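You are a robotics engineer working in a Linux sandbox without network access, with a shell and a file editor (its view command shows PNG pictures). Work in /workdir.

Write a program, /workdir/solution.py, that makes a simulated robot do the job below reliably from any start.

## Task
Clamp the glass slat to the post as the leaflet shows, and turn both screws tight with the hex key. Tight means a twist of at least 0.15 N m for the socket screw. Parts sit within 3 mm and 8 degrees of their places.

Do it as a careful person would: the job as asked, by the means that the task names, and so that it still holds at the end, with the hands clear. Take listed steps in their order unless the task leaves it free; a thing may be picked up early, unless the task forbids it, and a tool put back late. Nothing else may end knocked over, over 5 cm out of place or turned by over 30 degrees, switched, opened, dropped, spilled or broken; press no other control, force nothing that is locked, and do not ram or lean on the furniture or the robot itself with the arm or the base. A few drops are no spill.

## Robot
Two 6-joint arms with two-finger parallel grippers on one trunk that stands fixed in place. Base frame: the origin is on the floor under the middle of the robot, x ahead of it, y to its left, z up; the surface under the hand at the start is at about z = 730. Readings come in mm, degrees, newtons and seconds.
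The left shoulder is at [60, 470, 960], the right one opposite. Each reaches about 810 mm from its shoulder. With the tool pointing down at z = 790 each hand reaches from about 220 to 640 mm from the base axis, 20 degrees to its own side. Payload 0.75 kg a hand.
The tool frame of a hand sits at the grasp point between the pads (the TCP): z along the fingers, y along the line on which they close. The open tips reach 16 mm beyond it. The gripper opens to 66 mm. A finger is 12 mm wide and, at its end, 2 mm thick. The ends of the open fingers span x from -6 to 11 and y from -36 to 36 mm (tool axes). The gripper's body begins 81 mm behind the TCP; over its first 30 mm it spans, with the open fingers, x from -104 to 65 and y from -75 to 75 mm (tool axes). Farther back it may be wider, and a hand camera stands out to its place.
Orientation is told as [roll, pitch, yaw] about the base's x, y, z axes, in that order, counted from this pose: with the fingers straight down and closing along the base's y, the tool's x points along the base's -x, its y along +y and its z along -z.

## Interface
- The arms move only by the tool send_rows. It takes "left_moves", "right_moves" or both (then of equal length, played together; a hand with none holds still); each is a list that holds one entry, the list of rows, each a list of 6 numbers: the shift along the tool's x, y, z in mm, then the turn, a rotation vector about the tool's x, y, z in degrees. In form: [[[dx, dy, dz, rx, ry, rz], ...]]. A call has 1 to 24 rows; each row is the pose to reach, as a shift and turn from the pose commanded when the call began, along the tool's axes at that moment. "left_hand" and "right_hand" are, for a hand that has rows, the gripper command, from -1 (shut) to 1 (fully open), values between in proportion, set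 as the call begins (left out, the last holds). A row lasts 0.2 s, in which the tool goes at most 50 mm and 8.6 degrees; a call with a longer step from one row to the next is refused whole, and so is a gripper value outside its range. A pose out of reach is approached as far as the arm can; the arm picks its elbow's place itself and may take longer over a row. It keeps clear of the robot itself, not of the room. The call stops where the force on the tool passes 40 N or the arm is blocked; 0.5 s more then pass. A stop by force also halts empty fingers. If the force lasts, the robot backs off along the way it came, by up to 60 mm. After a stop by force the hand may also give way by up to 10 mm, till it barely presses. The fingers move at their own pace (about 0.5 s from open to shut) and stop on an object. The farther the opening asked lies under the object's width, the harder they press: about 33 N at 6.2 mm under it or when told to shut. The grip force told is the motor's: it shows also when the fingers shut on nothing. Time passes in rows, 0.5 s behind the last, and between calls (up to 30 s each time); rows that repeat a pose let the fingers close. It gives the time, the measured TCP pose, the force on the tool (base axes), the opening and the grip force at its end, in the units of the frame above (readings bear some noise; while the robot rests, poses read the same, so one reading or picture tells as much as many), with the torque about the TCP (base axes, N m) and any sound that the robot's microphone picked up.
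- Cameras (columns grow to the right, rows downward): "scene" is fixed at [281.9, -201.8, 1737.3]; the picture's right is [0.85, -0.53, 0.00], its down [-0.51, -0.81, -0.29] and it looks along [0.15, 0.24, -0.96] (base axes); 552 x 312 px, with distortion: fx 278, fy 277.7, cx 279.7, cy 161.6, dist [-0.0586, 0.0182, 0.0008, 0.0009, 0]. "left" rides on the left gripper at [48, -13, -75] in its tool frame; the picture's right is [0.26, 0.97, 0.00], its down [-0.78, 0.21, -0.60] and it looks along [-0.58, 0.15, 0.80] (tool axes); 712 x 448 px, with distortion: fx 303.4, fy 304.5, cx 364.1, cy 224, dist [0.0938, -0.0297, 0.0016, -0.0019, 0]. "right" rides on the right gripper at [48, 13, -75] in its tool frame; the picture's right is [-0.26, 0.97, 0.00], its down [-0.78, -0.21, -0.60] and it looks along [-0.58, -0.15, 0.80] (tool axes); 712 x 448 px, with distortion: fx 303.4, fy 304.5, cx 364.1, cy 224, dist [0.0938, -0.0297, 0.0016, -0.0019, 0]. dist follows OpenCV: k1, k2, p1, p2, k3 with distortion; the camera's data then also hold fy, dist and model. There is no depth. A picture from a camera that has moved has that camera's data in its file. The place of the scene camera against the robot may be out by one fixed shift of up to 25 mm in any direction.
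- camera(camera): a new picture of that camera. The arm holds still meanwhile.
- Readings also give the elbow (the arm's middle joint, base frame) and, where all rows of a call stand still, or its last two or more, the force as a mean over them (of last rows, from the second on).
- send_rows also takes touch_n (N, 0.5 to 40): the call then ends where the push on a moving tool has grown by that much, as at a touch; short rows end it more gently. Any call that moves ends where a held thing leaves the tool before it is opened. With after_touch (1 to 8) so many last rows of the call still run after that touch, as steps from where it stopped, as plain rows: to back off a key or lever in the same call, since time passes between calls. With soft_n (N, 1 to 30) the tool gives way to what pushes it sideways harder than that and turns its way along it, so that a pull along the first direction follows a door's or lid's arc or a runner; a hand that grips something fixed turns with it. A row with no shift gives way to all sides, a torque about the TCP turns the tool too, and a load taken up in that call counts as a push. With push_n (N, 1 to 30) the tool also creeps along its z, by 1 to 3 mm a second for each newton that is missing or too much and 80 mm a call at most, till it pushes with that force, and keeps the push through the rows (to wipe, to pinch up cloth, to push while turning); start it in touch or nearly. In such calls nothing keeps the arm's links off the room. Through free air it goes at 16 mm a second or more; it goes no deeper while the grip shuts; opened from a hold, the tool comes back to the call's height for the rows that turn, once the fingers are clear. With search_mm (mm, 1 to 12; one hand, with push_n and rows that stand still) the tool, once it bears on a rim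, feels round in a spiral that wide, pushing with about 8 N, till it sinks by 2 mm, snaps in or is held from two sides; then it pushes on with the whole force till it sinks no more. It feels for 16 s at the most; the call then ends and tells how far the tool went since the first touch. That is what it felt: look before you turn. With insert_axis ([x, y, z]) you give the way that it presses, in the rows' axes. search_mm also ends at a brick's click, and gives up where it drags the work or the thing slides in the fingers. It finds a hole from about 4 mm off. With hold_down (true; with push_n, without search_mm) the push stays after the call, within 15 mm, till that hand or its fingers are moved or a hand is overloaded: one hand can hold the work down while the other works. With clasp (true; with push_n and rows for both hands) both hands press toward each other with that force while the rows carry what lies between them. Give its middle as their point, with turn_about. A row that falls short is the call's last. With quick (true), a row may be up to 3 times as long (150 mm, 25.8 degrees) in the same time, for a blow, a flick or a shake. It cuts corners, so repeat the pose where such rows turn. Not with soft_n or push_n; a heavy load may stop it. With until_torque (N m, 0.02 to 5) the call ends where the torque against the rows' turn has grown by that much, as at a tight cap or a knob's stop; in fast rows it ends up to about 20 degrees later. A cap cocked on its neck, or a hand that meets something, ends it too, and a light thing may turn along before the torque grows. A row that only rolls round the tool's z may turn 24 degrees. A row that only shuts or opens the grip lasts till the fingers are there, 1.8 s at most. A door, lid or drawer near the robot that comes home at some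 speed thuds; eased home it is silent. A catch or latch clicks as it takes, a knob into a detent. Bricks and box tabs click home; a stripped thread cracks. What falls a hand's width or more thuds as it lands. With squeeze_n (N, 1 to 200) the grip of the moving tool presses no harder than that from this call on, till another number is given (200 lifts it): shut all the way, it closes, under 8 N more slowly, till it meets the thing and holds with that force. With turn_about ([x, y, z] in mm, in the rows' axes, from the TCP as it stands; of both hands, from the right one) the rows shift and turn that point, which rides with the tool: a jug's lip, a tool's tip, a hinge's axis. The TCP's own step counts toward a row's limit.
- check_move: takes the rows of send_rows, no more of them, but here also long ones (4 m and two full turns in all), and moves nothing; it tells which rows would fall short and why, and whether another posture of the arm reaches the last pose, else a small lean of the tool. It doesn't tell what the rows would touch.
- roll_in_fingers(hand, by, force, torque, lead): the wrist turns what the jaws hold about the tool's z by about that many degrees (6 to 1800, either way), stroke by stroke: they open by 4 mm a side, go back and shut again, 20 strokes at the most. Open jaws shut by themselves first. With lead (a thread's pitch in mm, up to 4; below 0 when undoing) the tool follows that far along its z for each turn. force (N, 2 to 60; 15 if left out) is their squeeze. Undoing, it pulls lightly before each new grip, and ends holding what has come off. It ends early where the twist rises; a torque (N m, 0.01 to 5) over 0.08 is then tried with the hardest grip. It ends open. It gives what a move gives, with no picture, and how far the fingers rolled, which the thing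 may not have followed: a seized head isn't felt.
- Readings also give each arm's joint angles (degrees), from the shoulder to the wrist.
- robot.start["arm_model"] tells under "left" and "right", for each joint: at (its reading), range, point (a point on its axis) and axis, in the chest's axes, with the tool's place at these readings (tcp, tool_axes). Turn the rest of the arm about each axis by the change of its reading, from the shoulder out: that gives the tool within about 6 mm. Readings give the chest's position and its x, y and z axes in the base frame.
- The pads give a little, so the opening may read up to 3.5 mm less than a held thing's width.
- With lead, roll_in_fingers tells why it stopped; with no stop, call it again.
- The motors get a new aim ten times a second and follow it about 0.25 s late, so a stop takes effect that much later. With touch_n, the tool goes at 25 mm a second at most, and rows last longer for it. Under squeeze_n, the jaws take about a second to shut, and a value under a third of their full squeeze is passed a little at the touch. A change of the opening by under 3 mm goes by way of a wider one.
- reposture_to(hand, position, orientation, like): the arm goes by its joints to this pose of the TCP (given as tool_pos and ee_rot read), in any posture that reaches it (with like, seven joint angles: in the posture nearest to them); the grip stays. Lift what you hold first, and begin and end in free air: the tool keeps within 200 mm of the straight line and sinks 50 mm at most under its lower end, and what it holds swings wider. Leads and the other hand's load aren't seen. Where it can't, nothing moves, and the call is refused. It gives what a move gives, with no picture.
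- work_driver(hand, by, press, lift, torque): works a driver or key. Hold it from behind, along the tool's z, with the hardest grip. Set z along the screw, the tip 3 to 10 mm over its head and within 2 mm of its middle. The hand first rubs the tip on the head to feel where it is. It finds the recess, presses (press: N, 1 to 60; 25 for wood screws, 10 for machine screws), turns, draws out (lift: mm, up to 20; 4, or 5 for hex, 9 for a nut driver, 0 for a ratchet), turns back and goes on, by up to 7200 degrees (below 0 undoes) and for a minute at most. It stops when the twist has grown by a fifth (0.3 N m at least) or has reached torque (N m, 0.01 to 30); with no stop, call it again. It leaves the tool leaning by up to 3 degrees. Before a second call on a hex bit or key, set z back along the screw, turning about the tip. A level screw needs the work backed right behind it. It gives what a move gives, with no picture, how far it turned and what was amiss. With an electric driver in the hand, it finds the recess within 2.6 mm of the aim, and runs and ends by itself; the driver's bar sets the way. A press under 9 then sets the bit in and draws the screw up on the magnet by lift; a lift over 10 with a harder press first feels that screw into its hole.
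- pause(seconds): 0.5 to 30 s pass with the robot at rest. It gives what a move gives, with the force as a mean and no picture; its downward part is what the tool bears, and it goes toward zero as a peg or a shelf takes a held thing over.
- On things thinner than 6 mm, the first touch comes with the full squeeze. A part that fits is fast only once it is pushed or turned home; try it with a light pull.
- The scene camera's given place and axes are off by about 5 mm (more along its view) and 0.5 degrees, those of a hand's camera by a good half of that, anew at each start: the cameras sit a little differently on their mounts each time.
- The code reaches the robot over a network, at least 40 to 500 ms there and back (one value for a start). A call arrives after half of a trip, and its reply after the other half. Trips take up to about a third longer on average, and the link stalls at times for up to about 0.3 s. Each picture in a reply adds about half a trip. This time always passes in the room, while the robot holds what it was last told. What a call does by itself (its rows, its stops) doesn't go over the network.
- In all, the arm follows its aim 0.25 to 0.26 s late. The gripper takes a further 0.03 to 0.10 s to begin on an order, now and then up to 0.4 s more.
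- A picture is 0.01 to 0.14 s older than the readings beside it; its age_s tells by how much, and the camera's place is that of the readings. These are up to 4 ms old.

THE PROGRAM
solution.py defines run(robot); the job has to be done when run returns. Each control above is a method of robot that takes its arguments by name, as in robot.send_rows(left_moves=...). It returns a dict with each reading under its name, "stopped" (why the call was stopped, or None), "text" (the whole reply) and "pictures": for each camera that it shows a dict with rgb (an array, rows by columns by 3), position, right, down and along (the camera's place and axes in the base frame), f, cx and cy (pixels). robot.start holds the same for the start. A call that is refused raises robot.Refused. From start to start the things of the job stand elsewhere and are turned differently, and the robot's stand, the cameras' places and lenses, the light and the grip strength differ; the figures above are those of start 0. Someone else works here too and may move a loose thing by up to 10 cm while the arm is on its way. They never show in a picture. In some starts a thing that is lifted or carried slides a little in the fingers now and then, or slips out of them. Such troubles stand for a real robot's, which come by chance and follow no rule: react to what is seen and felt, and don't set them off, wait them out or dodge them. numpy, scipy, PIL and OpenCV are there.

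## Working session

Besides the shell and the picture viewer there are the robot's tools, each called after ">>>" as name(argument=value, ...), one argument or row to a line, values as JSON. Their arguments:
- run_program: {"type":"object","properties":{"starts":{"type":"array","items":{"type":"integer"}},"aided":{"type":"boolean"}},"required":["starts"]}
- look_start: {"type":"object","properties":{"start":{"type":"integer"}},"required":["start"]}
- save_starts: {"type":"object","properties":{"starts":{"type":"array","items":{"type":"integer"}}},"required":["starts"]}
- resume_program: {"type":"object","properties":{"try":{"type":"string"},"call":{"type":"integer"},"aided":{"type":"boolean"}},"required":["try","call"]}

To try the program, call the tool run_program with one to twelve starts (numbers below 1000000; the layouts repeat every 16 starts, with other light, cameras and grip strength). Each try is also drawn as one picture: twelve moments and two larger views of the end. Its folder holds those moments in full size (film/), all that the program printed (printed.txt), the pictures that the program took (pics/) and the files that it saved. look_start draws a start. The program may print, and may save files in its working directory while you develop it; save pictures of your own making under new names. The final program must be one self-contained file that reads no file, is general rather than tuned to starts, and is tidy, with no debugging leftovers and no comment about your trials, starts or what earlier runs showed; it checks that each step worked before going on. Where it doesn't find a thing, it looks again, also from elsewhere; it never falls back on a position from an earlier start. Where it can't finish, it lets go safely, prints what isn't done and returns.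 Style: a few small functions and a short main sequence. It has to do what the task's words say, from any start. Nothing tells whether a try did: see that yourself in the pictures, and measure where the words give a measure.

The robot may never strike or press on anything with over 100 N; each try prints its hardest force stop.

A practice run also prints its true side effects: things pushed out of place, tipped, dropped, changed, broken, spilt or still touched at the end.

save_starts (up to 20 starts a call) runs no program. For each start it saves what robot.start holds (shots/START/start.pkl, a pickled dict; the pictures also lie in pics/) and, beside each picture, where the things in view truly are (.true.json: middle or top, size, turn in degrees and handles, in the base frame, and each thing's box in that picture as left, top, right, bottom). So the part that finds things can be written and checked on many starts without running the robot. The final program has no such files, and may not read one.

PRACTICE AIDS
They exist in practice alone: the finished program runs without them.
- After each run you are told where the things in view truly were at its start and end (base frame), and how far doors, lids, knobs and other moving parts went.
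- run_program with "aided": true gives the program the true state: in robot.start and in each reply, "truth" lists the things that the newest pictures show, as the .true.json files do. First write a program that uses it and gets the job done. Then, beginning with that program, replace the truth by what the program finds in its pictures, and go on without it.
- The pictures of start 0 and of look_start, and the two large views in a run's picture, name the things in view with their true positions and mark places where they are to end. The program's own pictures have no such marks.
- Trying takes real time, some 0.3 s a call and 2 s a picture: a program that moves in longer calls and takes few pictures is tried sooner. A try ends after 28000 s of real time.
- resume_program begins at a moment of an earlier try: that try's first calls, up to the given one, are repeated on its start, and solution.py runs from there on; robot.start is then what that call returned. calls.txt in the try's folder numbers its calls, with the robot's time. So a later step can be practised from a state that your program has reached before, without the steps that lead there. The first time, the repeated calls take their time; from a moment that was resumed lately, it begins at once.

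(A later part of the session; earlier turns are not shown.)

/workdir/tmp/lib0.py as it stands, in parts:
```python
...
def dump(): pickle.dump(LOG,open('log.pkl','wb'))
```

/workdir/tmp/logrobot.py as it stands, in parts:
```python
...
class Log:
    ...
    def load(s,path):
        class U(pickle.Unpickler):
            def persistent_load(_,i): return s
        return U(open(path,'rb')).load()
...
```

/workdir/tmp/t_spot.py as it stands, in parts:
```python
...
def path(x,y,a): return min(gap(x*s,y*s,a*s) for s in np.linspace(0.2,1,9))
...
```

```bash
cd /workdir; cat runs/046_start77/dbg.txt; ls runs/046_start77 runs/046_start77/pics; python3 tmp/st.py 46 | cut -c1-1500 | head -30
```

```text
[2] CRASH steps.py 42, in go i_job.py 11, in survey e_bench.py 95, in calibrate d_arm.Trouble: the jig is not to be seen
[2] cpu 0.75
runs/046_start77:
calls.txt
dbg.txt
film
film.png
log.pk
pics
printed.txt
solution.py

runs/046_start77/pics:
000_left.json
000_left.png
000_right.json
000_right.png
000_scene.json
000_scene.png
002_scene.json
002_scene.png
## 52 found@93: | stow1@119:g76 h74/84 h74/84 f h63 =-0.5 ok81(-1,1,0) | stow2@144:g77 h75/90 h72/86 f h64 =-0.6 ok75(-1,1,0) | slid@201: | post@227:g71 h81!/73 h83/0 f =1.5 ok74(-1,1,0) | pin1@258:g74 h71/77 h67/71 ff =1.4 ok88(0,-0,0) | pins@300:g77 h63/65 h72/66 fff =1.6 h65/63 h72!/56 ff =1.5 ok86(0,0,0) | pad1@325:g88 h87/85 h80/77 f =-0.1 ok85(-2,1,1) | pads@358:g91g91 h89/77 h82/72 f =0.1 ok85(-1,1,-0) | glass@384:g79 h80/88 h76/74 f =-0.7 ok82(1,-0,-0) | cover1@415:g90 h80/79 h79/76 f =-0.4 ok73(-1,0,-2) | covers@451:g77g72 h76/78 h78/74 f =-0.9 ok84(1,-1,-0) | screw1@522:g47 h66! h64/78 h64/77 ff h53 =-0.3 t1.4 t2.0 ok72(-0,0,-0)rrrr | screws@602:g53g50 h70 h63/74 h60/74 f h49 =1.1 t0.4 t0.7 t1.5 ok65(-0,-2,-0)rrrr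 | tight@763:g56 h71!/91/84 fffffff h61!/81/75 ff T0.36 h74!/82/84 f h72!/84/85 fff T0.31 h65!/61/67 ff =0.5 ok85(-0,3,0) | home@844: | 
## 56 found@91: | stow1@123:g73 h70/83 h66/87 f h51 =0.3 ok77(-1,-1,0) | stow2@151:g73 h69/88 h67/86 ff h56 =-0.3 ok77(0,1,0) | slid@205: | post@242:g85g81 h87!/73 h87/46 ff =2.8 ok82(-0,-0,0) | pin1@275:g81 h84/76 h79/70 fff =0.2 ok87(1,-0,0) | pins@304:g79 h73/66 h76/59 f =1.1 ok85(1,0,0) | pad1@333:g91 h86/80 h79/72 ff =0.3 ok87(-1,1,0) | pads@366:g89 h87/79 h81/80 ff =0.5 ok85(-1,-1,0) | glass@403:g75 h76/70 h76/74 ffff =2.6 ok86(1,-0,-0) | cover1@435:g76 h73/82 h74/77 f =-0.7 ok78(-0,1,-1) | covers@465:g69 h72/73 h78/78 f =-0.0 ok79(1,0,-2) | screw1@542:g54 h71 h67/79 h63/84 f h55 =1.1 t1.1 t1.3 t2.0 ok71(-0,0,-0)r <519  10 (left hand): the held thing left the tool> <528 w 9 (left hand): the held thing left the tool>r | screws@624:g53 h67 h71/76 h62/77 f h47 =1.3 t-0.1 t0.7 t3.1 ok61(-0,-2,-0)rrrr | tight@954:g73 h74!/89/88 ffff h62!/88/79 fffffff h57/88/81 fffffff h71!/89/76 fffff h72!/79/80 fffff h73!/83/67 ffff T0.37 h70!/85/83 fffffff h76!/87/83 ff T0.30 h62/59/64 ffff h60!/78/69 f =0.3 ok88(-0,-2,-0) | home@1067: | 
## 69 found@93: | stow1@118:g63 h67/85 h65/84 f h54 =-0.6 ok77(-1,-0,0) | stow2@147:g62 h69/85 h69/85 ffff h54 =-0.7 ok83(-0,1,0) | slid@198: | post@229:g83 h80/79 h81/0 f =-1.0 ok84(-1,1,-0) | pin1@271:g56g75 h78/75 h77/73 fff =0.0 ok80(1,0,0) | pins@303:g69 h66/72 h73/67 ff =-1.4 ok78(1,1,0) | pad1@331:g89 h84/82 h82/81 f =0.1 ok87(-1,1,1) | pads@358:g89 h86/82 h83/75 f =0.3 ok85(-1,1,0) | glass@387:g62 h74!/73 h76/71 fff =-0.1 ok87(-3,-1,-0) | cover1@418:g67 h68/73 h66/73 f =-1.8 ok80(-2,-1,-1) | covers@447:g70 h68/75 h65/74 f =-1.9 ok75(-3,-0,-2) | screw1@504:g48 h59! h59/80 h55/80 f h51 =-0.1 t2.0 ok66(0,-0,-0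)rrrr | screws@565:g49 h60! h52/76 h59/77 f h56 =0.3 t2.5 ok52(-2,-1,-0)rrrr | tight@691:g66 h68!/87/75 ff T0.38 h60/70/76 f h55/69/68 ffff T0.33 h54/67/70 f =0.5 ok76(0,-3,-0) | home@809: | 
## 70 found@99: | stow1@128:g61g72 h71/69 h67/64 f h52 =-1.7 ok69(-1,1,-0) | stow2@155:g44 h46/64 h48/66 ffff h47 =-2.0 ok64(1,0,0) | slid@204: | post@233:g74 h80/56 h79/78 f =-0.5 ok84(-0,-0,0) | pin1@257:g75 h68/73 h72/70 f =-0.4 ok81(1,0,0) | pins@284:g75 h70/71 h72/63 f =-1.0 ok65(0,-0,0) | pad1@316:g86g88 h75/74 h77/66 f =0.5 ok76(-1,0,1) | pads@359:g87g89 h80/75 h78/67 ffff h82/81 h78/67 f =-0.3 ok71(-2,-1,0) | glass@381:g68 h68/69 h72/66 f =-0.4 ok73(0,2,-0) | cover1@414:g82 h84/66 h73/66 f =-0.5 ok82(-0,-0,-1) | covers@475:g61 h70 =-0.4 <434 no grip serves to fit the cover>g69g66 h61/70 h64/63 f =-0.6 ok75(1,-1,-1) | screw1@541:g54 h65 h64/62 h56/81 f h47 =-2.0 t2.2 ok62(-0,0,-0)rrrr | screws@610:g51 h62 h59/72 h51/78 ff h46 =0.7 t0.8 t2.1 ok64(-2,-1,-0)rrrr | tight@830:g66 h49/79/78 ff T0.32 h57!/86/83 ff h59/84/85 ffff T0.31 h73!/68/67 f =4.1 h63!/74/71 ffff h48!/76/75 fff =40.2 h50/75/78 f =0.8 ok87(-1,-1,0) | home@873: | 
## 71 found@93: | stow1@127:g69 h71/85 h67/73 ffff h51 =0.1 ok74(-0,-0,0) | stow2@158:g70g71 h69/86 h68/80 f h55 =-1.2 ok81(1,1,0) | slid@243: <179 t 40 N (the readings are from after the stop)> <181 w 2 (left hand): the held thing left the tool> | post@270:g74 h82!/77 h84/0 f =-1.1 ok73(-0,-0,-0) | pin1@295:g76 h70/75 h70/70 f =-3.1 ok88(0,0,0) | pins@322:g62 h73/77 h71/72 ff =-0.6 ok76(-0,-1,0) | pad1@352:g84 h85/82 h81/78 f =0.1 ok77(-0,0,1) | pads@396:g90 h87/78 h86/49 ffff h84!/75 h79/74 fff =0.8 ok84(-1,1,-1) | glass@424:g68 h67/87 h68/70 f =0.6 ok70(1,-0,-0) | cover1@456:g67 h66/67 h67/75 f =-1.2 ok70(-2,-0,-1) | covers@488:g74 h70/68 h74/74 f =-0.9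 ok82(1,0,-1) | screw1@551:g54 h67! h66/79 h63/84 f h56 =-0.0 t2.0 ok69(0,-0,0)rrr <549  10 (left hand): the held thing left the tool> | screws@619:g55 h65! h59/71 h59/72 f h44 =0.4 t1.4 t1.8 ok55(0,-0,-0)r <602 w 9 (left hand): the held thing left the tool>rr | tight@889:g61 h81!/77/80 fffffff h65/87/72 fffffff h77!/88/81 fffffff h76!/89/88 fffff T0.33 h73!/83/83 ff h64!/78/82 fffff T0.40 h65/64/69 ffff h79!/78/78 ff =0.3 ok74(-0,0,-0) | home@968: | 
## 72 found@91: | stow1@119:g65 h67/84 h67/82 f h57 =-0.1 ok80(-0,-1,0) | stow2@145:g77 h73/90 h68/90 f h57 =-0.7 ok73(-1,1,0) | slid@194: | post@223:g83 h76/73 h70/69 ff =0.3 ok77(-0,-0,0) | pin1@249:g80 h81/67 h87/66 f =-0.1 ok81(1,0,0) | pins@274:g77 h69/67 h75/68 f =-0.1 ok80(-0,-0,0) | pad1@303:g89 h85/75 h80/73 ffff =-0.3 ok82(-1,1,0) | pads@333:g86 h87/72 h77/70 f =-0.1 ok81(-1,0,0) | glass@363:g74 h76/69 h75/72 f =-0.4 ok83(1,0,-0) | cover1@397:g69 h71/74 h69/76 ff =-1.1 ok74(-0,-1,-1) | covers@428:g75 h70/73 h69/74 f =-0.2 ok71(1,0,0) | screw1@502:g46 h64! h66/72 h61/76 f h56 =0.5 t2.6 ok68(-0,0,-0)rrrr | screws@571:g44 h76 h75/71 h62/72 f h54 =-0.4 t1.8 ok56(-2,-0,-0)rrrr | tight@762:g61g81g71 h76!/85/86 fff h72!/90/86 fffffff T0.37 h89!/75/82 fffffff h62!/83/84 fff T0.31 h77!/60/66 f =0.2 ok90(0,1,0) | home@840: | 
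## 73 found@107: | stow1@137:g65 h65/85 h63/81 f h56 =-0.2 ok80(1,-1,0) | stow2@162:g66 h71/88 h65/86 f h61 =-0.5 ok81(-1,-0,0) | slid@214: | post@264:g80 <227 w 7 (left hand): the held thing left the tool>g81 h75/69 h78/67 f =-0.0 ok76(-0,0,0) | pin1@296:g59 h66/69 h66/63 fff =-0.3 ok74(-1,-0,-0) | pins@329:g74g80 h70/52 h69/51 f =-0.5 ok78(1,0,0) | pad1@363:g83 h83/71 h77/75 ffff =-0.4 ok72(-1,0,0) | pads@396:g88 h84/66 h79/60 ff =-0.6 ok63(-1,-0,-0) | glass@421:g63 h64/63 h73!/69 f =-0.2 ok76(0,0,-0) | cover1@452:g69 h69/66 h68/66 f =-1.3 ok69(0,-0,-1) | covers@537:g77g74g72 h76 =-0.8 <497 no grip serves to fit the cover>g63 h68/72 h72/69 f =-0.9 ok71(-1,-0,-1) | screw1@600:g43 h68 h59/64 h44/75 f h48 =0.4 t2.3 ok51(0,1,0)rrrr | screws@659:g48 h65 h61/69 h56/60 f h52 =-0.2 t2.2 ok45(-0,0,-0)rrrr | tight@760:g70 h68!/68/75 ff T0.32 h65/66/75 f T0.33 h62/60/65 f =0.3 ok86(-0,-1,0) | home@834: | 
## 74 found@83: | stow1@112:g65 h67/81 h64/81 ffff h43 =-1.9 ok74(1,1,0) | stow2@139:g57 h61/84 h56/79 ff h52 =-0.3 ok75(1,1,0) | slid@188: | post@214:g77 h79/69 h76/47 f =0.1 ok73(-0,1,-0) | pin1@243:g77 h74/70 h77/69 fff =-0.3 ok88(1,-0,0) | pins@269:g79 h64/70 h73/66 ff =0.1 ok72(1,0,0) | pad1@296:g87 h85/82 h82/77 f =-0.5 ok77(-1,-1,1) | pads@340:g87 h84/78 h78/61 ffff h86/78 h76/66 ff =0.7 ok86(-1,-1,-0) | glass@364:g70 h70/72 h73/70 f =-0.3 ok77(1,-0,-0) | cover1@394:g72 h72/76 h75/77 f =-1.1 ok71(-1,0,-1) | covers@428:g71 h68/69 h73/72 ff =-1.3 ok79(-0,-0,-1) | screw1@492:g46 h66 h65/74 h59/77 f h51 =0.3 t2.0 ok64(-0,0,-0)rrrr | screws@562:g48g45 h51! h49/74 h48/84 f h51 =-0.5 t2.2 ok43(0,1,-0)rrrr | tight@738:g64g74g70 h60/85/83 ff h62/80/72 fff T0.31 h56/80/79 f h74!/60/77 ff T0.54 h74!/61/76 ffff =-0.4 ok64(0,4,-0) | home@817: | 
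## 75 found@95: | stow1@122:g70 h70/78 h68/79 fff h52! =-2.5 ok73(-0,-1,0) | stow2@155:g67g73 h73/81 h65/79 f h43 =-1.5 ok70(1,-0,0) | slid@203: | post@234:g81 h77/77 h78/61 fff =0.3 ok75(-0,0,-0) | pin1@268:g77g78 h67/74 h68/70 f =-0.9 ok86(1,0,0) | pins@294:g77 h69/78 h72/71 ff =0.4 ok86(1,-0,0) | pad1@320:g89 h87/79 h83/72 f =-0.2 ok82(-0,1,0) | pads@346:g90 h86/76 h83/68 f =-0.2 ok78(-0,0,-1) | glass@375:g75 h73/71 h71/72 f =2.4 ok77(2,-2,0) | cover1@408:g67 h76/74 h77/67 ff =-0.9 ok79(-1,-0,-2) | covers@438:g65 h76/75 h74/78 f =-0.9 ok80(-1,-1,-1) | screw1@498:g48 h68 h63/79 h62/84 f h50 =-0.4 t1.3 t1.7 ok63(-0,-0,-0)rrrr | screws@568:g44g52 h65! h61/78 h61/68 f h50 =-1.0 t2.2 ok62(0,0,0)rrrr | tight@757:g66 h56/93/83 fffffff h68/93/89 ff T0.30 h65/85/86 f h56/86/78 f h62!/86/84 ff T0.48 h62/74/65 f =-0.1 ok80(1,-0,-0) | home@834: | 
## 76 found@121: | stow1@152:g63 h72/82 h71/85 ffff h38 =-2.0 ok79(-0,-1,0) | stow2@180:g54 h65/87 h63/86 ff h49 =-0.5 ok68(1,-0,0) | slid@267: <202 w 9 (left hand): the held thing left the tool> | post@293:g84 h79!/72 h83/47 f =1.8 ok85(-1,-0,0) | pin1@320:g57 h68/70 h67/65 ff =0.3 ok85(1,0,0) | pins@351:g57 h52/66 h50/48 fff =1.2 ok73(1,1,0) | pad1@380:g85 h82/77 h74/70 ff =0.4 ok75(-0,-0,-0) | pads@412:g88 h85/63 h78/48 ff =0.6 ok83(-0,-0,1) | glass@442:g72 h69/67 h70/68 ff =2.2 ok63(3,-2,0) | cover1@480:g72 h74/61 h75/76 f =-3.0 ok66(-3,0,0) | covers@576:g67g71 <504 w 8 (left hand): the held thing left the tool>g80g75 h86 =-1.0 <542 no grip serves to fit the cover>g65 h71/68 h71/71 f =-0.6 ok73(-1,-1,-1) | screw1@639:g43 h60 h55/59 h56/63 f h54 =0.6 t0.1 t0.7 t3.1 ok52(-0,0,-0)rr <630  10 (left hand): the held thing left the tool>r | screws@709:g40 h63! h60/78 h43/63 f h44 =2.4 t0.1 t1.6 ok54(-2,-1,-0)rrr <707 w 8 (left hand): the held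 thing left the tool> | tight@962:g54 h63!/85/83 ff h56/83/83 f h65/86/83 f h64/77/85 f T0.39 h65!/74/70 ffff h60!/74/72 ffffff h63/70/66 fff T0.40 h56/55/73 f =2.5 ok78(-0,-0,-0) | home@1058: <1009 the ridge is not where it was> | 
## 77  <2 rate d_arm.Trouble: the jig is not to be seen>
## 78 found@99: | stow1@130:g66 h71/89 h68/84 f h54 =-0.5 ok67(-1,-1,0) | stow2@159:g70 h68/88 h66/86 f h55 =-0.2 ok77(1,1,0) | slid@210: | post@236:g80 h76/71 h75/0 f =-0.2 ok73(-0,1,-0) | pin1@271:g74 h69/73 h56/72 ffff =-1.1 ok80(1,0,0) | pins@301:g70 h72/70 h75/63 ff =-0.5 ok85(1,0,0) | pad1@325:g89 h84/79 h78/73 ff =0.1 ok83(-1,1,1) | pads@356:g90 h88/73 h79/70 fff =-0.3 ok77(-0,0,0) | glass@380:g70 h73/72 h69/68 f =0.3 ok71(0,-2,-0) | cover1@414:g78 h69/77 h72/77 fff =0.3 ok76(-1,1,-1) | covers@448:g76 h71/73 h74/64 f =0.3 ok74(1,-2,1) | screw1@513:g46 h68 h62/66 h57/73 fff h49 =0.0 t2.2 ok59(-0,-0,-0)rrrr | screws@572:g56 h68 h64/72 h59/67 f h54 =-0.2 t2.4 ok59(-0,0,-0)rrrr | tight@743:g71 h71!/80/80 ff T0.36 h60/79/77 fffffff h76!/78/84 fffffff h61/71/81 f T0.36 h72/64/77 fff =0.4 ok82(0,-1,0) | home@815: | 
```

View /workdir/runs/046_start77/pics/002_scene.png

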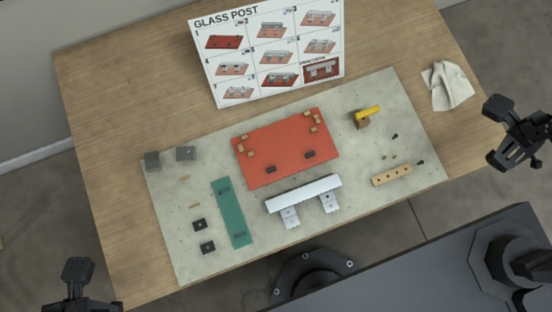

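```bash
cd /workdir; cat runs/046_start77/pics/002_scene.json; python3 - <<'E'
import cv2,numpy as np
im=cv2.imread('runs/046_start77/pics/002_scene.png')[...,::-1]
cv2.imwrite('tmp/x.png',cv2.resize(im[...,::-1],None,fx=2.5,fy=2.5,interpolation=cv2.INTER_CUBIC))
E
```

```text
{"position": [324.1, 63.8, 1795.4], "right": [-0.37, -0.929, 0.0], "down": [-0.9099, 0.3624, -0.2018], "along": [0.1875, -0.0747, -0.9794], "f": 351.7, "cx": 279.7, "cy": 161.6, "fy": 351.3, "dist": [-0.0586, 0.0182, 0.0008, 0.0009, 0], "model": "radial", "age_s": 0.068}
```

```bash
cd /workdir; ls shots | sort -n | tr '\n' ' '; python3 - <<'E'
import cv2,numpy as np
im=cv2.imread('runs/046_start77/pics/002_scene.png')[...,::-1].astype(float)+8
for name,(x,y) in dict(jig=(285,145),jig2=(260,155),board=(340,150),table=(150,100),glass=(232,212),key=(370,112),rack=(385,178),leaf=(225,42)).items():
    p=im[y-1:y+2,x-1:x+2].reshape(-1,3).mean(0); print(name,p.round(),(p[0]/p[1]).round(2),(p[0]/p[2]).round(2))
E
ls shots/0 shots/0/pics; cat tmp/layouts.py | head -20
```

```text
0 1 2 3 4 5 6 7 8 9 10 11 12 13 14 15 jig [181.  97.  76.] 1.88 2.4
jig2 [179.  95.  74.] 1.88 2.42
board [174. 178. 162.] 0.98 1.07
table [138. 123.  98.] 1.12 1.41
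glass [ 79. 125. 113.] 0.64 0.71
key [208. 185.  74.] 1.13 2.83
rack [195. 178. 138.] 1.09 1.41
leaf [141.  74.  62.] 1.91 2.29
shots/0:
pics
start.pkl

shots/0/pics:
000_left.json
000_left.png
000_left.true.json
000_right.json
000_right.png
000_right.true.json
000_scene.json
000_scene.png
000_scene.true.json
import sys,glob,json; sys.path[:0]=['/workdir/tmp','/workdir/src']
from c_shapes import *
def truth(s):
    out={}
    for f in sorted(glob.glob(f'/workdir/shots/{s}/pics/*.true.json')):
        d=json.load(open(f)); L=d if isinstance(d,list) else d.get('things',d)
        for t in L:
            c=t.get('centre') or t.get('middle')
            out[(t['name'],round(c[0]),round(c[1]))]=t
    return list(out.values())
if __name__=='__main__':
    W=np.full((4*330,4*400,3),255,np.uint8)
    for s in range(16):
        T=truth(s); im=np.full((330,400,3),255,np.uint8); k=.36
        P=lambda p:(int(200-(p[1]+20)*k),int(325-(p[0]-0)*k*1.0))
        j=[t for t in T if 'jig' in t['name']][0]['centre']
        def rect(M,lo,hi,col,th=1): cv2.polylines(im,[np.int32([P(carry(M,(x,y,0))) for x,y in ((lo[0],lo[1]),(hi[0],lo[1]),(hi[0],hi[1]),(lo[0],hi[1]))])],True,col,th)
        J=flat(j[0],j[1],0); rect(J,(-270,-430),(130,430),(180,180,180)); rect(J,(-85,-145),(85,145),(0,100,255),2); rect(J,(-210,-331),(-182,-201),(0,150,150)); rect(J,(-28,-268),(8,-232),(0,150,150)); rect(J,(-230,186),(-20,244),(0,180,0))
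        for sg in (1,-1):
            for r,c in ((500,(255,150,150)),(590,(200,200,255))): cv2.circle(im,P((60,470*sg)),int(r*k),c)
```

>>> save_starts(
  starts=[77,1000,1001,1002,1003,1004,1005,1006,1007,1008,1009,1010,1011,1012,1013,1014,1015,1016,1017,1018],
)

```text
shots/77: start.pkl, pics/000_scene.true.json, pics/000_right.true.json, pics/000_left.true.json
shots/1000: start.pkl, pics/000_scene.true.json, pics/000_right.true.json, pics/000_left.true.json
shots/1001: start.pkl, pics/000_scene.true.json, pics/000_right.true.json, pics/000_left.true.json
shots/1002: start.pkl, pics/000_scene.true.json, pics/000_right.true.json, pics/000_left.true.json
shots/1003: start.pkl, pics/000_scene.true.json, pics/000_right.true.json, pics/000_left.true.json
shots/1004: start.pkl, pics/000_scene.true.json, pics/000_right.true.json, pics/000_left.true.json
shots/1005: start.pkl, pics/000_scene.true.json, pics/000_right.true.json, pics/000_left.true.json
shots/1006: start.pkl, pics/000_scene.true.json, pics/000_right.true.json, pics/000_left.true.json
shots/1007: start.pkl, pics/000_scene.true.json, pics/000_right.true.json, pics/000_left.true.json
shots/1008: start.pkl, pics/000_scene.true.json, pics/000_right.true.json, pics/000_left.true.json
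shots/1009: start.pkl, pics/000_scene.true.json, pics/000_right.true.json, pics/000_left.true.json
shots/1010: start.pkl, pics/000_scene.true.json, pics/000_right.true.json, pics/000_left.true.json
shots/1011: start.pkl, pics/000_scene.true.json, pics/000_right.true.json, pics/000_left.true.json
shots/1012: start.pkl, pics/000_scene.true.json, pics/000_right.true.json, pics/000_left.true.json
shots/1013: start.pkl, pics/000_scene.true.json, pics/000_right.true.json, pics/000_left.true.json
shots/1014: start.pkl, pics/000_scene.true.json, pics/000_right.true.json, pics/000_left.true.json
shots/1015: start.pkl, pics/000_scene.true.json, pics/000_right.true.json, pics/000_left.true.json
shots/1016: start.pkl, pics/000_scene.true.json, pics/000_right.true.json, pics/000_left.true.json
shots/1017: start.pkl, pics/000_scene.true.json, pics/000_right.true.json, pics/000_left.true.json
shots/1018: start.pkl, pics/000_scene.true.json, pics/000_right.true.json, pics/000_left.true.json
```

>>> save_starts(
  starts=[1019,1020,1021,1022,1023,1024,1025,1026,1027,1028,1029,1030,1031,1032,1033,1034,1035,1036,1037,1038],
)

```text
shots/1019: start.pkl, pics/000_scene.true.json, pics/000_right.true.json, pics/000_left.true.json
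shots/1020: start.pkl, pics/000_scene.true.json, pics/000_right.true.json, pics/000_left.true.json
shots/1021: start.pkl, pics/000_scene.true.json, pics/000_right.true.json, pics/000_left.true.json
shots/1022: start.pkl, pics/000_scene.true.json, pics/000_right.true.json, pics/000_left.true.json
shots/1023: start.pkl, pics/000_scene.true.json, pics/000_right.true.json, pics/000_left.true.json
shots/1024: start.pkl, pics/000_scene.true.json, pics/000_right.true.json, pics/000_left.true.json
shots/1025: start.pkl, pics/000_scene.true.json, pics/000_right.true.json, pics/000_left.true.json
shots/1026: start.pkl, pics/000_scene.true.json, pics/000_right.true.json, pics/000_left.true.json
shots/1027: start.pkl, pics/000_scene.true.json, pics/000_right.true.json, pics/000_left.true.json
shots/1028: start.pkl, pics/000_scene.true.json, pics/000_right.true.json, pics/000_left.true.json
shots/1029: start.pkl, pics/000_scene.true.json, pics/000_right.true.json, pics/000_left.true.json
shots/1030: start.pkl, pics/000_scene.true.json, pics/000_right.true.json, pics/000_left.true.json
shots/1031: start.pkl, pics/000_scene.true.json, pics/000_right.true.json, pics/000_left.true.json
shots/1032: start.pkl, pics/000_scene.true.json, pics/000_right.true.json, pics/000_left.true.json
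shots/1033: start.pkl, pics/000_scene.true.json, pics/000_right.true.json, pics/000_left.true.json
shots/1034: start.pkl, pics/000_scene.true.json, pics/000_right.true.json, pics/000_left.true.json
shots/1035: start.pkl, pics/000_scene.true.json, pics/000_right.true.json, pics/000_left.true.json
shots/1036: start.pkl, pics/000_scene.true.json, pics/000_right.true.json, pics/000_left.true.json
shots/1037: start.pkl, pics/000_scene.true.json, pics/000_right.true.json, pics/000_left.true.json
shots/1038: start.pkl, pics/000_scene.true.json, pics/000_right.true.json, pics/000_left.true.json
```

>>> save_starts(
  starts=[1039,1040,1041,1042,1043,1044,1045,1046,1047,1048,1049,1050,1051,1052,1053,1054,1055,1056,1057,1058],
)

```text
shots/1039: start.pkl, pics/000_scene.true.json, pics/000_right.true.json, pics/000_left.true.json
shots/1040: start.pkl, pics/000_scene.true.json, pics/000_right.true.json, pics/000_left.true.json
shots/1041: start.pkl, pics/000_scene.true.json, pics/000_right.true.json, pics/000_left.true.json
shots/1042: start.pkl, pics/000_scene.true.json, pics/000_right.true.json, pics/000_left.true.json
shots/1043: start.pkl, pics/000_scene.true.json, pics/000_right.true.json, pics/000_left.true.json
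shots/1044: start.pkl, pics/000_scene.true.json, pics/000_right.true.json, pics/000_left.true.json
shots/1045: start.pkl, pics/000_scene.true.json, pics/000_right.true.json, pics/000_left.true.json
shots/1046: start.pkl, pics/000_scene.true.json, pics/000_right.true.json, pics/000_left.true.json
shots/1047: start.pkl, pics/000_scene.true.json, pics/000_right.true.json, pics/000_left.true.json
shots/1048: start.pkl, pics/000_scene.true.json, pics/000_right.true.json, pics/000_left.true.json
shots/1049: start.pkl, pics/000_scene.true.json, pics/000_right.true.json, pics/000_left.true.json
shots/1050: start.pkl, pics/000_scene.true.json, pics/000_right.true.json, pics/000_left.true.json
shots/1051: start.pkl, pics/000_scene.true.json, pics/000_right.true.json, pics/000_left.true.json
shots/1052: start.pkl, pics/000_scene.true.json, pics/000_right.true.json, pics/000_left.true.json
shots/1053: start.pkl, pics/000_scene.true.json, pics/000_right.true.json, pics/000_left.true.json
shots/1054: start.pkl, pics/000_scene.true.json, pics/000_right.true.json, pics/000_left.true.json
shots/1055: start.pkl, pics/000_scene.true.json, pics/000_right.true.json, pics/000_left.true.json
shots/1056: start.pkl, pics/000_scene.true.json, pics/000_right.true.json, pics/000_left.true.json
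shots/1057: start.pkl, pics/000_scene.true.json, pics/000_right.true.json, pics/000_left.true.json
shots/1058: start.pkl, pics/000_scene.true.json, pics/000_right.true.json, pics/000_left.true.json
```

>>> save_starts(
  starts=[1059,1060,1061,1062,1063,1064,1065,1066,1067,1068,1069,1070,1071,1072,1073,1074,1075,1076,1077,1078],
)

```text
shots/1059: start.pkl, pics/000_scene.true.json, pics/000_right.true.json, pics/000_left.true.json
shots/1060: start.pkl, pics/000_scene.true.json, pics/000_right.true.json, pics/000_left.true.json
shots/1061: start.pkl, pics/000_scene.true.json, pics/000_right.true.json, pics/000_left.true.json
shots/1062: start.pkl, pics/000_scene.true.json, pics/000_right.true.json, pics/000_left.true.json
shots/1063: start.pkl, pics/000_scene.true.json, pics/000_right.true.json, pics/000_left.true.json
shots/1064: start.pkl, pics/000_scene.true.json, pics/000_right.true.json, pics/000_left.true.json
shots/1065: start.pkl, pics/000_scene.true.json, pics/000_right.true.json, pics/000_left.true.json
shots/1066: start.pkl, pics/000_scene.true.json, pics/000_right.true.json, pics/000_left.true.json
shots/1067: start.pkl, pics/000_scene.true.json, pics/000_right.true.json, pics/000_left.true.json
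shots/1068: start.pkl, pics/000_scene.true.json, pics/000_right.true.json, pics/000_left.true.json
shots/1069: start.pkl, pics/000_scene.true.json, pics/000_right.true.json, pics/000_left.true.json
shots/1070: start.pkl, pics/000_scene.true.json, pics/000_right.true.json, pics/000_left.true.json
shots/1071: start.pkl, pics/000_scene.true.json, pics/000_right.true.json, pics/000_left.true.json
shots/1072: start.pkl, pics/000_scene.true.json, pics/000_right.true.json, pics/000_left.true.json
shots/1073: start.pkl, pics/000_scene.true.json, pics/000_right.true.json, pics/000_left.true.json
shots/1074: start.pkl, pics/000_scene.true.json, pics/000_right.true.json, pics/000_left.true.json
shots/1075: start.pkl, pics/000_scene.true.json, pics/000_right.true.json, pics/000_left.true.json
shots/1076: start.pkl, pics/000_scene.true.json, pics/000_right.true.json, pics/000_left.true.json
shots/1077: start.pkl, pics/000_scene.true.json, pics/000_right.true.json, pics/000_left.true.json
shots/1078: start.pkl, pics/000_scene.true.json, pics/000_right.true.json, pics/000_left.true.json
```

>>> save_starts(
  starts=[1079,1080,1081,1082,1083,1084,1085,1086,1087,1088,1089,1090,1091,1092,1093,1094,1095,1096,1097,1098],
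)

```text
shots/1079: start.pkl, pics/000_scene.true.json, pics/000_right.true.json, pics/000_left.true.json
shots/1080: start.pkl, pics/000_scene.true.json, pics/000_right.true.json, pics/000_left.true.json
shots/1081: start.pkl, pics/000_scene.true.json, pics/000_right.true.json, pics/000_left.true.json
shots/1082: start.pkl, pics/000_scene.true.json, pics/000_right.true.json, pics/000_left.true.json
shots/1083: start.pkl, pics/000_scene.true.json, pics/000_right.true.json, pics/000_left.true.json
shots/1084: start.pkl, pics/000_scene.true.json, pics/000_right.true.json, pics/000_left.true.json
shots/1085: start.pkl, pics/000_scene.true.json, pics/000_right.true.json, pics/000_left.true.json
shots/1086: start.pkl, pics/000_scene.true.json, pics/000_right.true.json, pics/000_left.true.json
shots/1087: start.pkl, pics/000_scene.true.json, pics/000_right.true.json, pics/000_left.true.json
shots/1088: start.pkl, pics/000_scene.true.json, pics/000_right.true.json, pics/000_left.true.json
shots/1089: start.pkl, pics/000_scene.true.json, pics/000_right.true.json, pics/000_left.true.json
shots/1090: start.pkl, pics/000_scene.true.json, pics/000_right.true.json, pics/000_left.true.json
shots/1091: start.pkl, pics/000_scene.true.json, pics/000_right.true.json, pics/000_left.true.json
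shots/1092: start.pkl, pics/000_scene.true.json, pics/000_right.true.json, pics/000_left.true.json
shots/1093: start.pkl, pics/000_scene.true.json, pics/000_right.true.json, pics/000_left.true.json
shots/1094: start.pkl, pics/000_scene.true.json, pics/000_right.true.json, pics/000_left.true.json
shots/1095: start.pkl, pics/000_scene.true.json, pics/000_right.true.json, pics/000_left.true.json
shots/1096: start.pkl, pics/000_scene.true.json, pics/000_right.true.json, pics/000_left.true.json
shots/1097: start.pkl, pics/000_scene.true.json, pics/000_right.true.json, pics/000_left.true.json
shots/1098: start.pkl, pics/000_scene.true.json, pics/000_right.true.json, pics/000_left.true.json
```

```bash
cd /workdir; python3 -c "
import json
for c in ('scene','left','right'):
    d=json.load(open('shots/1003/pics/000_%s.true.json'%c)); print(c,json.dumps(d)[:900])
"
```

```text
scene {"time_s": 0.0, "things": [{"name": "clamp post", "centre": [402.0, -90.0, 762.0], "size": [230.0, 98.0, 40.0], "yaw": -90.0, "tilt": 0, "foot_top_z": [742.0, 782.0], "box": [268, 146, 341, 196]}, {"name": "glass slat", "centre": [458.0, 125.0, 758.0], "size": [210.0, 58.0, 8.0], "yaw": 0.0, "tilt": 0, "foot_top_z": [754.0, 762.0], "box": [219, 145, 255, 204]}, {"name": "safety pin", "centre": [477.0, -117.0, 754.0], "size": [8.0, 8.0, 25.0], "yaw": 166.0, "tilt": 0, "foot_top_z": [742.0, 767.0]}, {"name": "rubber pad", "centre": [388.0, 225.0, 753.0], "size": [40.0, 30.0, 6.0], "yaw": -90.0, "tilt": 0, "foot_top_z": [750.0, 756.0], "box": [208, 203, 221, 214]}, {"name": "clamp cover", "centre": [700.0, 221.0, 751.0], "size": [44.0, 57.0, 20.0], "yaw": 120.0, "tilt": 7, "foot_top_z": [738.0, 765.0], "box": [177, 108, 199, 130]}, {"name": "rubber pad", "centre": [458.0, 225.0, 753.0], "si
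left {"time_s": 0.0, "things": [{"name": "clamp post", "centre": [402.0, -90.0, 762.0], "size": [230.0, 98.0, 40.0], "yaw": -90.0, "tilt": 0, "foot_top_z": [742.0, 782.0], "box": [8, -8, 283, 157]}, {"name": "glass slat", "centre": [458.0, 125.0, 758.0], "size": [210.0, 58.0, 8.0], "yaw": 0.0, "tilt": 0, "foot_top_z": [754.0, 762.0], "box": [323, 73, 409, 240]}, {"name": "safety pin", "centre": [477.0, -117.0, 754.0], "size": [8.0, 8.0, 25.0], "yaw": 166.0, "tilt": 0, "foot_top_z": [742.0, 767.0], "box": [138, 132, 158, 147]}, {"name": "rubber pad", "centre": [388.0, 225.0, 753.0], "size": [40.0, 30.0, 6.0], "yaw": -90.0, "tilt": 0, "foot_top_z": [750.0, 756.0], "box": [436, 115, 480, 150]}, {"name": "clamp cover", "centre": [700.0, 221.0, 751.0], "size": [44.0, 57.0, 20.0], "yaw": 120.0, "tilt": 7, "foot_top_z": [738.0, 765.0], "box": [366, 285, 399, 316]}, {"name": "rubber pad", "centre": [
right {"time_s": 0.0, "things": [{"name": "clamp post", "centre": [402.0, -90.0, 762.0], "size": [230.0, 98.0, 40.0], "yaw": -90.0, "tilt": 0, "foot_top_z": [742.0, 782.0], "box": [340, 67, 521, 182]}, {"name": "glass slat", "centre": [458.0, 125.0, 758.0], "size": [210.0, 58.0, 8.0], "yaw": 0.0, "tilt": 0, "foot_top_z": [754.0, 762.0], "box": [570, 29, 660, 142]}, {"name": "safety pin", "centre": [477.0, -117.0, 754.0], "size": [8.0, 8.0, 25.0], "yaw": 166.0, "tilt": 0, "foot_top_z": [742.0, 767.0], "box": [406, 171, 412, 184]}, {"name": "rubber pad", "centre": [388.0, 225.0, 753.0], "size": [40.0, 30.0, 6.0], "yaw": -90.0, "tilt": 0, "foot_top_z": [750.0, 756.0], "box": [692, 31, 729, 69]}, {"name": "clamp cover", "centre": [700.0, 221.0, 751.0], "size": [44.0, 57.0, 20.0], "yaw": 120.0, "tilt": 7, "foot_top_z": [738.0, 765.0], "box": [617, 263, 631, 267]}, {"name": "rubber pad",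 "centre": [
```

```bash
cd /workdir; cat > tmp/col.py <<'E'
import sys,glob,json,pickle; sys.path[:0]=['/workdir/tmp','/workdir/src']
from i_job import *
np.set_printoptions(suppress=True,precision=2,linewidth=200)
def load(s,c):
    d=json.load(open(f'/workdir/shots/{s}/pics/000_{c}.json')); d['rgb']=cv2.imread(f'/workdir/shots/{s}/pics/000_{c}.png')[...,::-1]
    return d,json.load(open(f'/workdir/shots/{s}/pics/000_{c}.true.json'))['things']
S=sorted(int(p.split('/')[-1]) for p in glob.glob('/workdir/shots/*'))
if __name__=='__main__':
  R={}
  for s in S:
    for c in('scene','left','right'):
        d,T=load(s,c); im=d['rgb'].astype(float)+8
        for t in T:
            if 'box' not in t: continue
            n=t['name']; l,u,r,b=np.clip(t['box'],0,9999); p=im[u:b,l:r].reshape(-1,3)
            if len(p)<100: continue
            red,g,bl=p.T; br=p.max(1)>60
            if 'jig' in n: k=np.where(br,red/g,0); m=p[(k>1.45)]
            elif 'glass' in n: k=np.where(br,g/red,0); m=p[k>max(1.05,np.percentile(k,80)*.93)]
            elif 'key' in n: k=np.where(br&(g>.66*red),g/bl,0); m=p[k>np.percentile(k,95)*.9]
            elif 'board' in n: m=p[(abs(red/g-1)<.2)&(p.min(1)>90)]
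            else: continue
            if len(m)>(300 if 'jig' in n else 15): R.setdefault((n,c),[]).append((s,*np.median(m,0)))
  pickle.dump(R,open('/workdir/tmp/col.pk','wb'))
  for k,v in sorted(R.items()):
    v=np.array(v); r,g,b=v[:,1:].T
    print(k,len(v)); 
    for nm,x in(('r',r),('r/g',r/g),('r/b',r/b),('g/b',g/b)): print('   ',nm,np.percentile(x,[0,3,10,50,90,97,100]),v[np.argsort(x)[[0,1,2,-2,-1]],0].astype(int))
E
python3 tmp/col.py
```

```text
('clamping jig', 'left') 115
    r [114.   138.2  154.2  173.   202.6  220.58 246.  ] [1046 1084 1098 1067    8]
    r/g [1.95 2.01 2.05 2.15 2.22 2.26 2.29] [1088 1065 1057 1058 1029]
    r/b [2.54 2.77 2.85 3.13 3.34 3.49 3.59] [1088 1040 1065 1011 1007]
    g/b [1.3  1.35 1.39 1.46 1.53 1.55 1.64] [1088 1040 1034 1028 1007]
('clamping jig', 'right') 115
    r [136.   143.42 152.   170.   191.   210.32 235.  ] [1005 1098 1041 1036 1031]
    r/g [1.93 2.03 2.07 2.16 2.26 2.29 2.49] [1083   11 1085    0 1065]
    r/b [2.49 2.76 2.92 3.19 3.48 3.57 3.93] [1083 1040 1034    0 1065]
    g/b [1.29 1.35 1.39 1.47 1.55 1.58 1.61] [1083 1021 1040 1017 1007]
('clamping jig', 'scene') 115
    r [134.   156.   163.   182.   217.6  224.58 249.  ] [1060 1022    7 1017    8]
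    r/g [1.8  1.88 1.95 2.06 2.18 2.23 2.4 ] [1004   77 1065 1057 1049]
    r/b [2.27 2.43 2.63 2.94 3.25 3.5  3.76] [1004 1060   77 1057 1049]
    g/b [1.25 1.29 1.32 1.42 1.52 1.56 1.58] [1060 1004   77 1028 1047]
('cream job board', 'left') 116
    r [114.   138.8  148.5  162.5  183.   194.65 223.  ] [1046 1084 1020 1067    8]
    r/g [0.98 1.01 1.03 1.06 1.09 1.12 1.13] [1057 1088 1071 1058 1087]
    r/b [1.05 1.13 1.16 1.25 1.32 1.37 1.41] [1088 1046 1057 1087 1028]
    g/b [1.06 1.1  1.13 1.18 1.23 1.24 1.3 ] [1088 1040 1046 1028 1007]
('cream job board', 'right') 116
    r [134.   142.   150.   164.   183.   202.85 222.  ] [1005 1041 1022   10 1036]
    r/g [0.96 1.01 1.03 1.07 1.1  1.11 1.19] [1083 1085    5    0 1065]
    r/b [1.02 1.13 1.17 1.26 1.35 1.38 1.48] [1083 1034 1085    0 1065]
    g/b [1.06 1.09 1.12 1.18 1.23 1.25 1.28] [1083 1034 1040 1028 1029]
('cream job board', 'scene') 116
    r [132.  148.9 154.5 173.  198.5 210.1 238. ] [1060 1022 1021   10    8]
    r/g [0.96 1.   1.04 1.08 1.12 1.14 1.19] [1060 1004 1022 1057 1049]
    r/b [1.02 1.13 1.18 1.28 1.39 1.43 1.5 ] [1060 1022 1031    8 1057]
    g/b [1.07 1.11 1.13 1.18 1.24 1.26 1.3 ] [1060 1046 1040 1066 1036]
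('glass slat', 'left') 116
    r [ 51.   67.9  74.   82.5  96.5 110.4 120. ] [1046 1084 1020 1067    8]
    r/g [0.63 0.65 0.67 0.7  0.72 0.74 0.75] [1088 1057 1065 1087 1058]
    r/b [0.68 0.73 0.76 0.82 0.87 0.91 0.93] [1088 1065 1057 1036 1028]
    g/b [1.07 1.1  1.13 1.18 1.22 1.25 1.3 ] [1088 1085 1040 1028 1007]
('glass slat', 'right') 87
    r [ 54.    60.    64.6   77.    87.    93.84 111.  ] [  14 1048 1057 1031   10]
    r/g [0.62 0.66 0.67 0.71 0.74 0.77 0.8 ] [1083 1072 1022 1065 1078]
    r/b [0.65 0.73 0.76 0.84 0.91 0.94 1.  ] [1083 1040 1034 1017 1065]
    g/b [1.04 1.1  1.12 1.17 1.23 1.27 1.31] [1083 1040 1034 1011 1017]
('glass slat', 'scene') 116
    r [ 63.   71.9  75.   86.  101.5 109.  115. ] [1060 1022 1028 1095    8]
    r/g [0.61 0.64 0.67 0.7  0.75 0.77 0.82] [1004 1060 1041    8 1049]
    r/b [0.66 0.71 0.75 0.84 0.92 0.96 1.09] [1004 1060 1041 1057 1049]
    g/b [1.06 1.09 1.12 1.18 1.24 1.28 1.32] [1060 1040 1004 1017 1049]
('hex key', 'left') 1Traceback (most recent call last):
  File "/workdir/tmp/col.py", line 28, in <module>
    for nm,x in(('r',r),('r/g',r/g),('r/b',r/b),('g/b',g/b)): print('   ',nm,np.percentile(x,[0,3,10,50,90,97,100]),v[np.argsort(x)[[0,1,2,-2,-1]],0].astype(int))
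                                                                                                                      ~~~~~~~~~~~~~^^^^^^^^^^^^^^^
IndexError: index 1 is out of bounds for axis 0 with size 1
```

```bash
cd /workdir; cat tmp/d.sh; W=260 tmp/d.sh 46 71 158 200; sed -n 176,183p runs/046_start71/calls.txt | cut -c1-300; cat tmp/tr.py | head -30
```

```text
#!/bin/bash
# d.sh RUN START [from] [to] : dbg lines
f=$(printf "/workdir/runs/%03d_start%s/dbg.txt" $1 $2)
awk -v lo=${3:-0} -v hi=${4:-99999} '{ if (match($0,/^\[[0-9]+\]/)) n=substr($0,2,RLENGTH-2)+0; if (n>=lo && n<=hi) print }' $f | sed 's/array//g; s/  */ /g; s/\[ /[/g; s/ \]/]/g; s/the force on the tool passed its limit/FORCE/; s/(the readings are from after the stop); the commanded pose is now the measured one//' | cut -c1-${W:-420}
[158] refit rack 0.8 [-0.29 0.52 0.02 -0.11]
[158] refit screw 0.81 [1.18 0.71 0.01 -0. 0. 0.21]
[158] fitted screw [1.18 0.71 0.01 -0. 0. 0.21]
[158] MARK stow2
[161] refit ridge 0.82 [0.31 1.35 -0. 0.29]
[163] refit ridge 0.82 [1.11 -0.28 -0. -0.04]
[166] reach ridge [-2.38 -0.14 -0.22 -0.11 0.52 0.01]
[168] width 35.9 36
[170] refit rack 0.75 [0.13 0.31 0.02 -0.11]
[172] refit rack 0.65 [0.32 0.17 0.04 0.]
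[176] reach rack [0.74 -0.3 1.06 0.13 -0.19 -0.05]
[178] width 27.9 28
[178] slide [-42.09 396.79 0.] [-37.81 395.22 0.] [([-0.89, 10.24, -3.]), ([-1.41, 12.64, 0.])] [35.9, 27.9] [([-9.3, 4.2, 7.2]), ([9.8, 4.3, -4.1])] 11.68
[179] ! send_rows stopped in row 12 (right hand): FORCE at 40 N  | 
[179] MISHAP stopped in row 12 (right hand): FORCE at 40 N (the readings are from after the stop)
[179] slide [-39.35 369.5 0.] [-34.51 367.72 -0.] [([-0.89, 10.24, -3.]), ([-1.41, 12.64, 0.])] [35.9, 27.9] [([-2.5, 2. , 3.8]), ([0.5, 1.9, -4.7])] 11.84
[180] slide [-33.84 313.09 0.] [-30.87 312. -0.] [([-0.9 , 13.71, -8.88]), ([-3.09, 13.54, -0.24])] [35.9, 27.9] [([11.7, -10.8, -4.8]), ([-6.7, -19. , 1.6])] 11.63
[181] ! send_rows stopped in row 2 (left hand): the held thing left the tool; the commanded pose is now the measured one | 
[181] MISHAP stopped in row 2 (left hand): the held thing left the tool
[183] open 26.0 [2.4 0.2 -0.1] [562.94 357.35 761.81]
[184] off [-3.54 1.76 -11.12 0.62 1.15 -0.06]
[186] open 53.6 [-1.2 0. 1.4] [340.94 -250.06 760.54]
[187] off [-4.24 2.75 -2.22 -0.02 0.21 0.28]
[190] refit jig 0.87 [0.04 -11.28 0.04 -0.41]
[192] refit jig 0.85 [0.64 0.61 0.08 -0.14]
[192] slid [-34.55 315.7 -0.12 -0.02 0.01 0.59]
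[195] refit rack 0.82 [-0.64 -0.69 0.02 0.13]
[198] refit ridge 0.83 [-3.1 0.2 -0. 0.24]
[200] refit ridge 0.81 [0.02 0.06 -0.01 -0.18]
176 316.1 s send_rows
177 318.7 s send_rows
178 320.2 s send_rows
179 323.5 s send_rows
180 327.7 s send_rows
181 328.9 s send_rows
182 330.1 s send_rows
183 331.6 s send_rows
import sys,glob; sys.path[:0]=['/workdir/tmp','/workdir/src']
from logrobot import readlog
# tr.py RUN start lo hi names : truth, printed only when it changes
d=glob.glob('/workdir/runs/%03d_start%s'%(int(sys.argv[1]),sys.argv[2]))[0]; lo,hi=int(sys.argv[3]),int(sys.argv[4]); names=sys.argv[5:]; seen=set()
for n,name,k,o in readlog(d+'/log.pk'):
    if lo<=n<=hi:
        new=[s for s in ('%s %s y%s t%s'%(t['name'].split()[-1],','.join('%g'%v for v in t['centre']),'%g'%t.get('yaw',0),'%g'%t.get('tilt',0)) for t in (o.get('truth') or []) if 'centre' in t and (not names or any(m in t['name'] for m in names))) if s not in seen]
        seen.update(new)
        if new: print(n,' | '.join(new))
```

```bash
cd /workdir; W=260 tmp/d.sh 46 76 180 235; for s in 60 67; do grep -n -i "stop" runs/045_start$s/calls.txt | grep -v torque | cut -c1-260 | head -5; done
```

```text
[180] refit rack 0.81 [-0.05 0.22 0.01 -0.1]
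[180] refit screw 0.68 [0.66 -0.23 0. 0. 0. 0.21]
[180] fitted screw [0.66 -0.23 0. 0. 0. 0.21]
[180] MARK stow2
[183] refit ridge 0.79 [5.24 0.36 0. 0.28]
[185] refit ridge 0.77 [-0.34 0.03 0. 0.12]
[189] reach ridge [0.32 0.61 -0.94 0.07 0.13 -0.14]
[191] width 35.9 36
[193] refit rack 0.76 [-0.08 0.35 0. -0.09]
[195] refit rack 0.71 [-0.18 -0.09 0.01 -0.]
[198] reach rack [-0.72 0.01 0.28 0.48 0.14 -0.13]
[200] width 27.9 28
[200] slide [-86.5 0. 0.] [-86.5 -0. 0.] [([-10.02, -0.08, -3.]), ([-12.98, 0.08, 0.])] [35.9, 27.9] [([-8.6, 5.9, 11.2]), ([-9. , -1.4, 6.6])] 11.34
[201] slide [-56.33 0.96 0.] [-53.71 0.35 -0.] [([-9.93, 0.44, -6.3]), ([-11.3 , 0.34, -0.48])] [35.9, 28.0] [([21.1, -5.6, -0.5]), ([20.2, 2.5, 1.2])] 11.34
[202] ! send_rows stopped in row 9 (left hand): the held thing left the tool; the commanded pose is now the measured one | 
[202] MISHAP stopped in row 9 (left hand): the held thing left the tool
[204] open 26.1 [3.2 -2.8 0.3] [465.43 213. 758.]
[205] off [-6.09 2.08 -11.78 0.89 1.97 -0.1]
[207] open 53.7 [-1.3 -0.6 0.7] [322.46 -415.14 760.9]
[208] off [-4.69 -1.42 -2.83 -0.29 1.17 -0.15]
[211] refit jig 0.87 [11.05 -2.51 0.03 -1.53]
[213] refit jig 0.82 [-0.36 -0.21 0.04 -0.04]
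[213] slid [-28.25 465.89 -0.06 0. 0. 1.75]
[215] refit rack 0.86 [-0.77 0.15 0.01 0.08]
[218] refit ridge 0.77 [-2.2 0.16 -0. -0.02]
[220] refit ridge 0.78 [0.34 0.06 0.01 0.17]
[225] reach ridge [-1.13 0.99 -1. 0.07 0.23 0.19]
[227] width 35.9 36
[229] refit rack 0.76 [-0.62 0.35 0.01 -0.03]
[231] refit rack 0.66 [0.08 0.22 0.03 0.06]
[233] reach rack [1.14 0.32 -0.76 0.03 -0.23 0.14]
[235] width 27.9 28
[235] slide [-37.97 464.01 0.] [-18.57 459.74 -0.] [([-0.33, 11.28, -3.]), ([-1.08, 11.68, 0.])] [35.9, 27.9] [([2. , -1.1, 12.3]), ([0.7, 0.4, 3.])] 11.17
```

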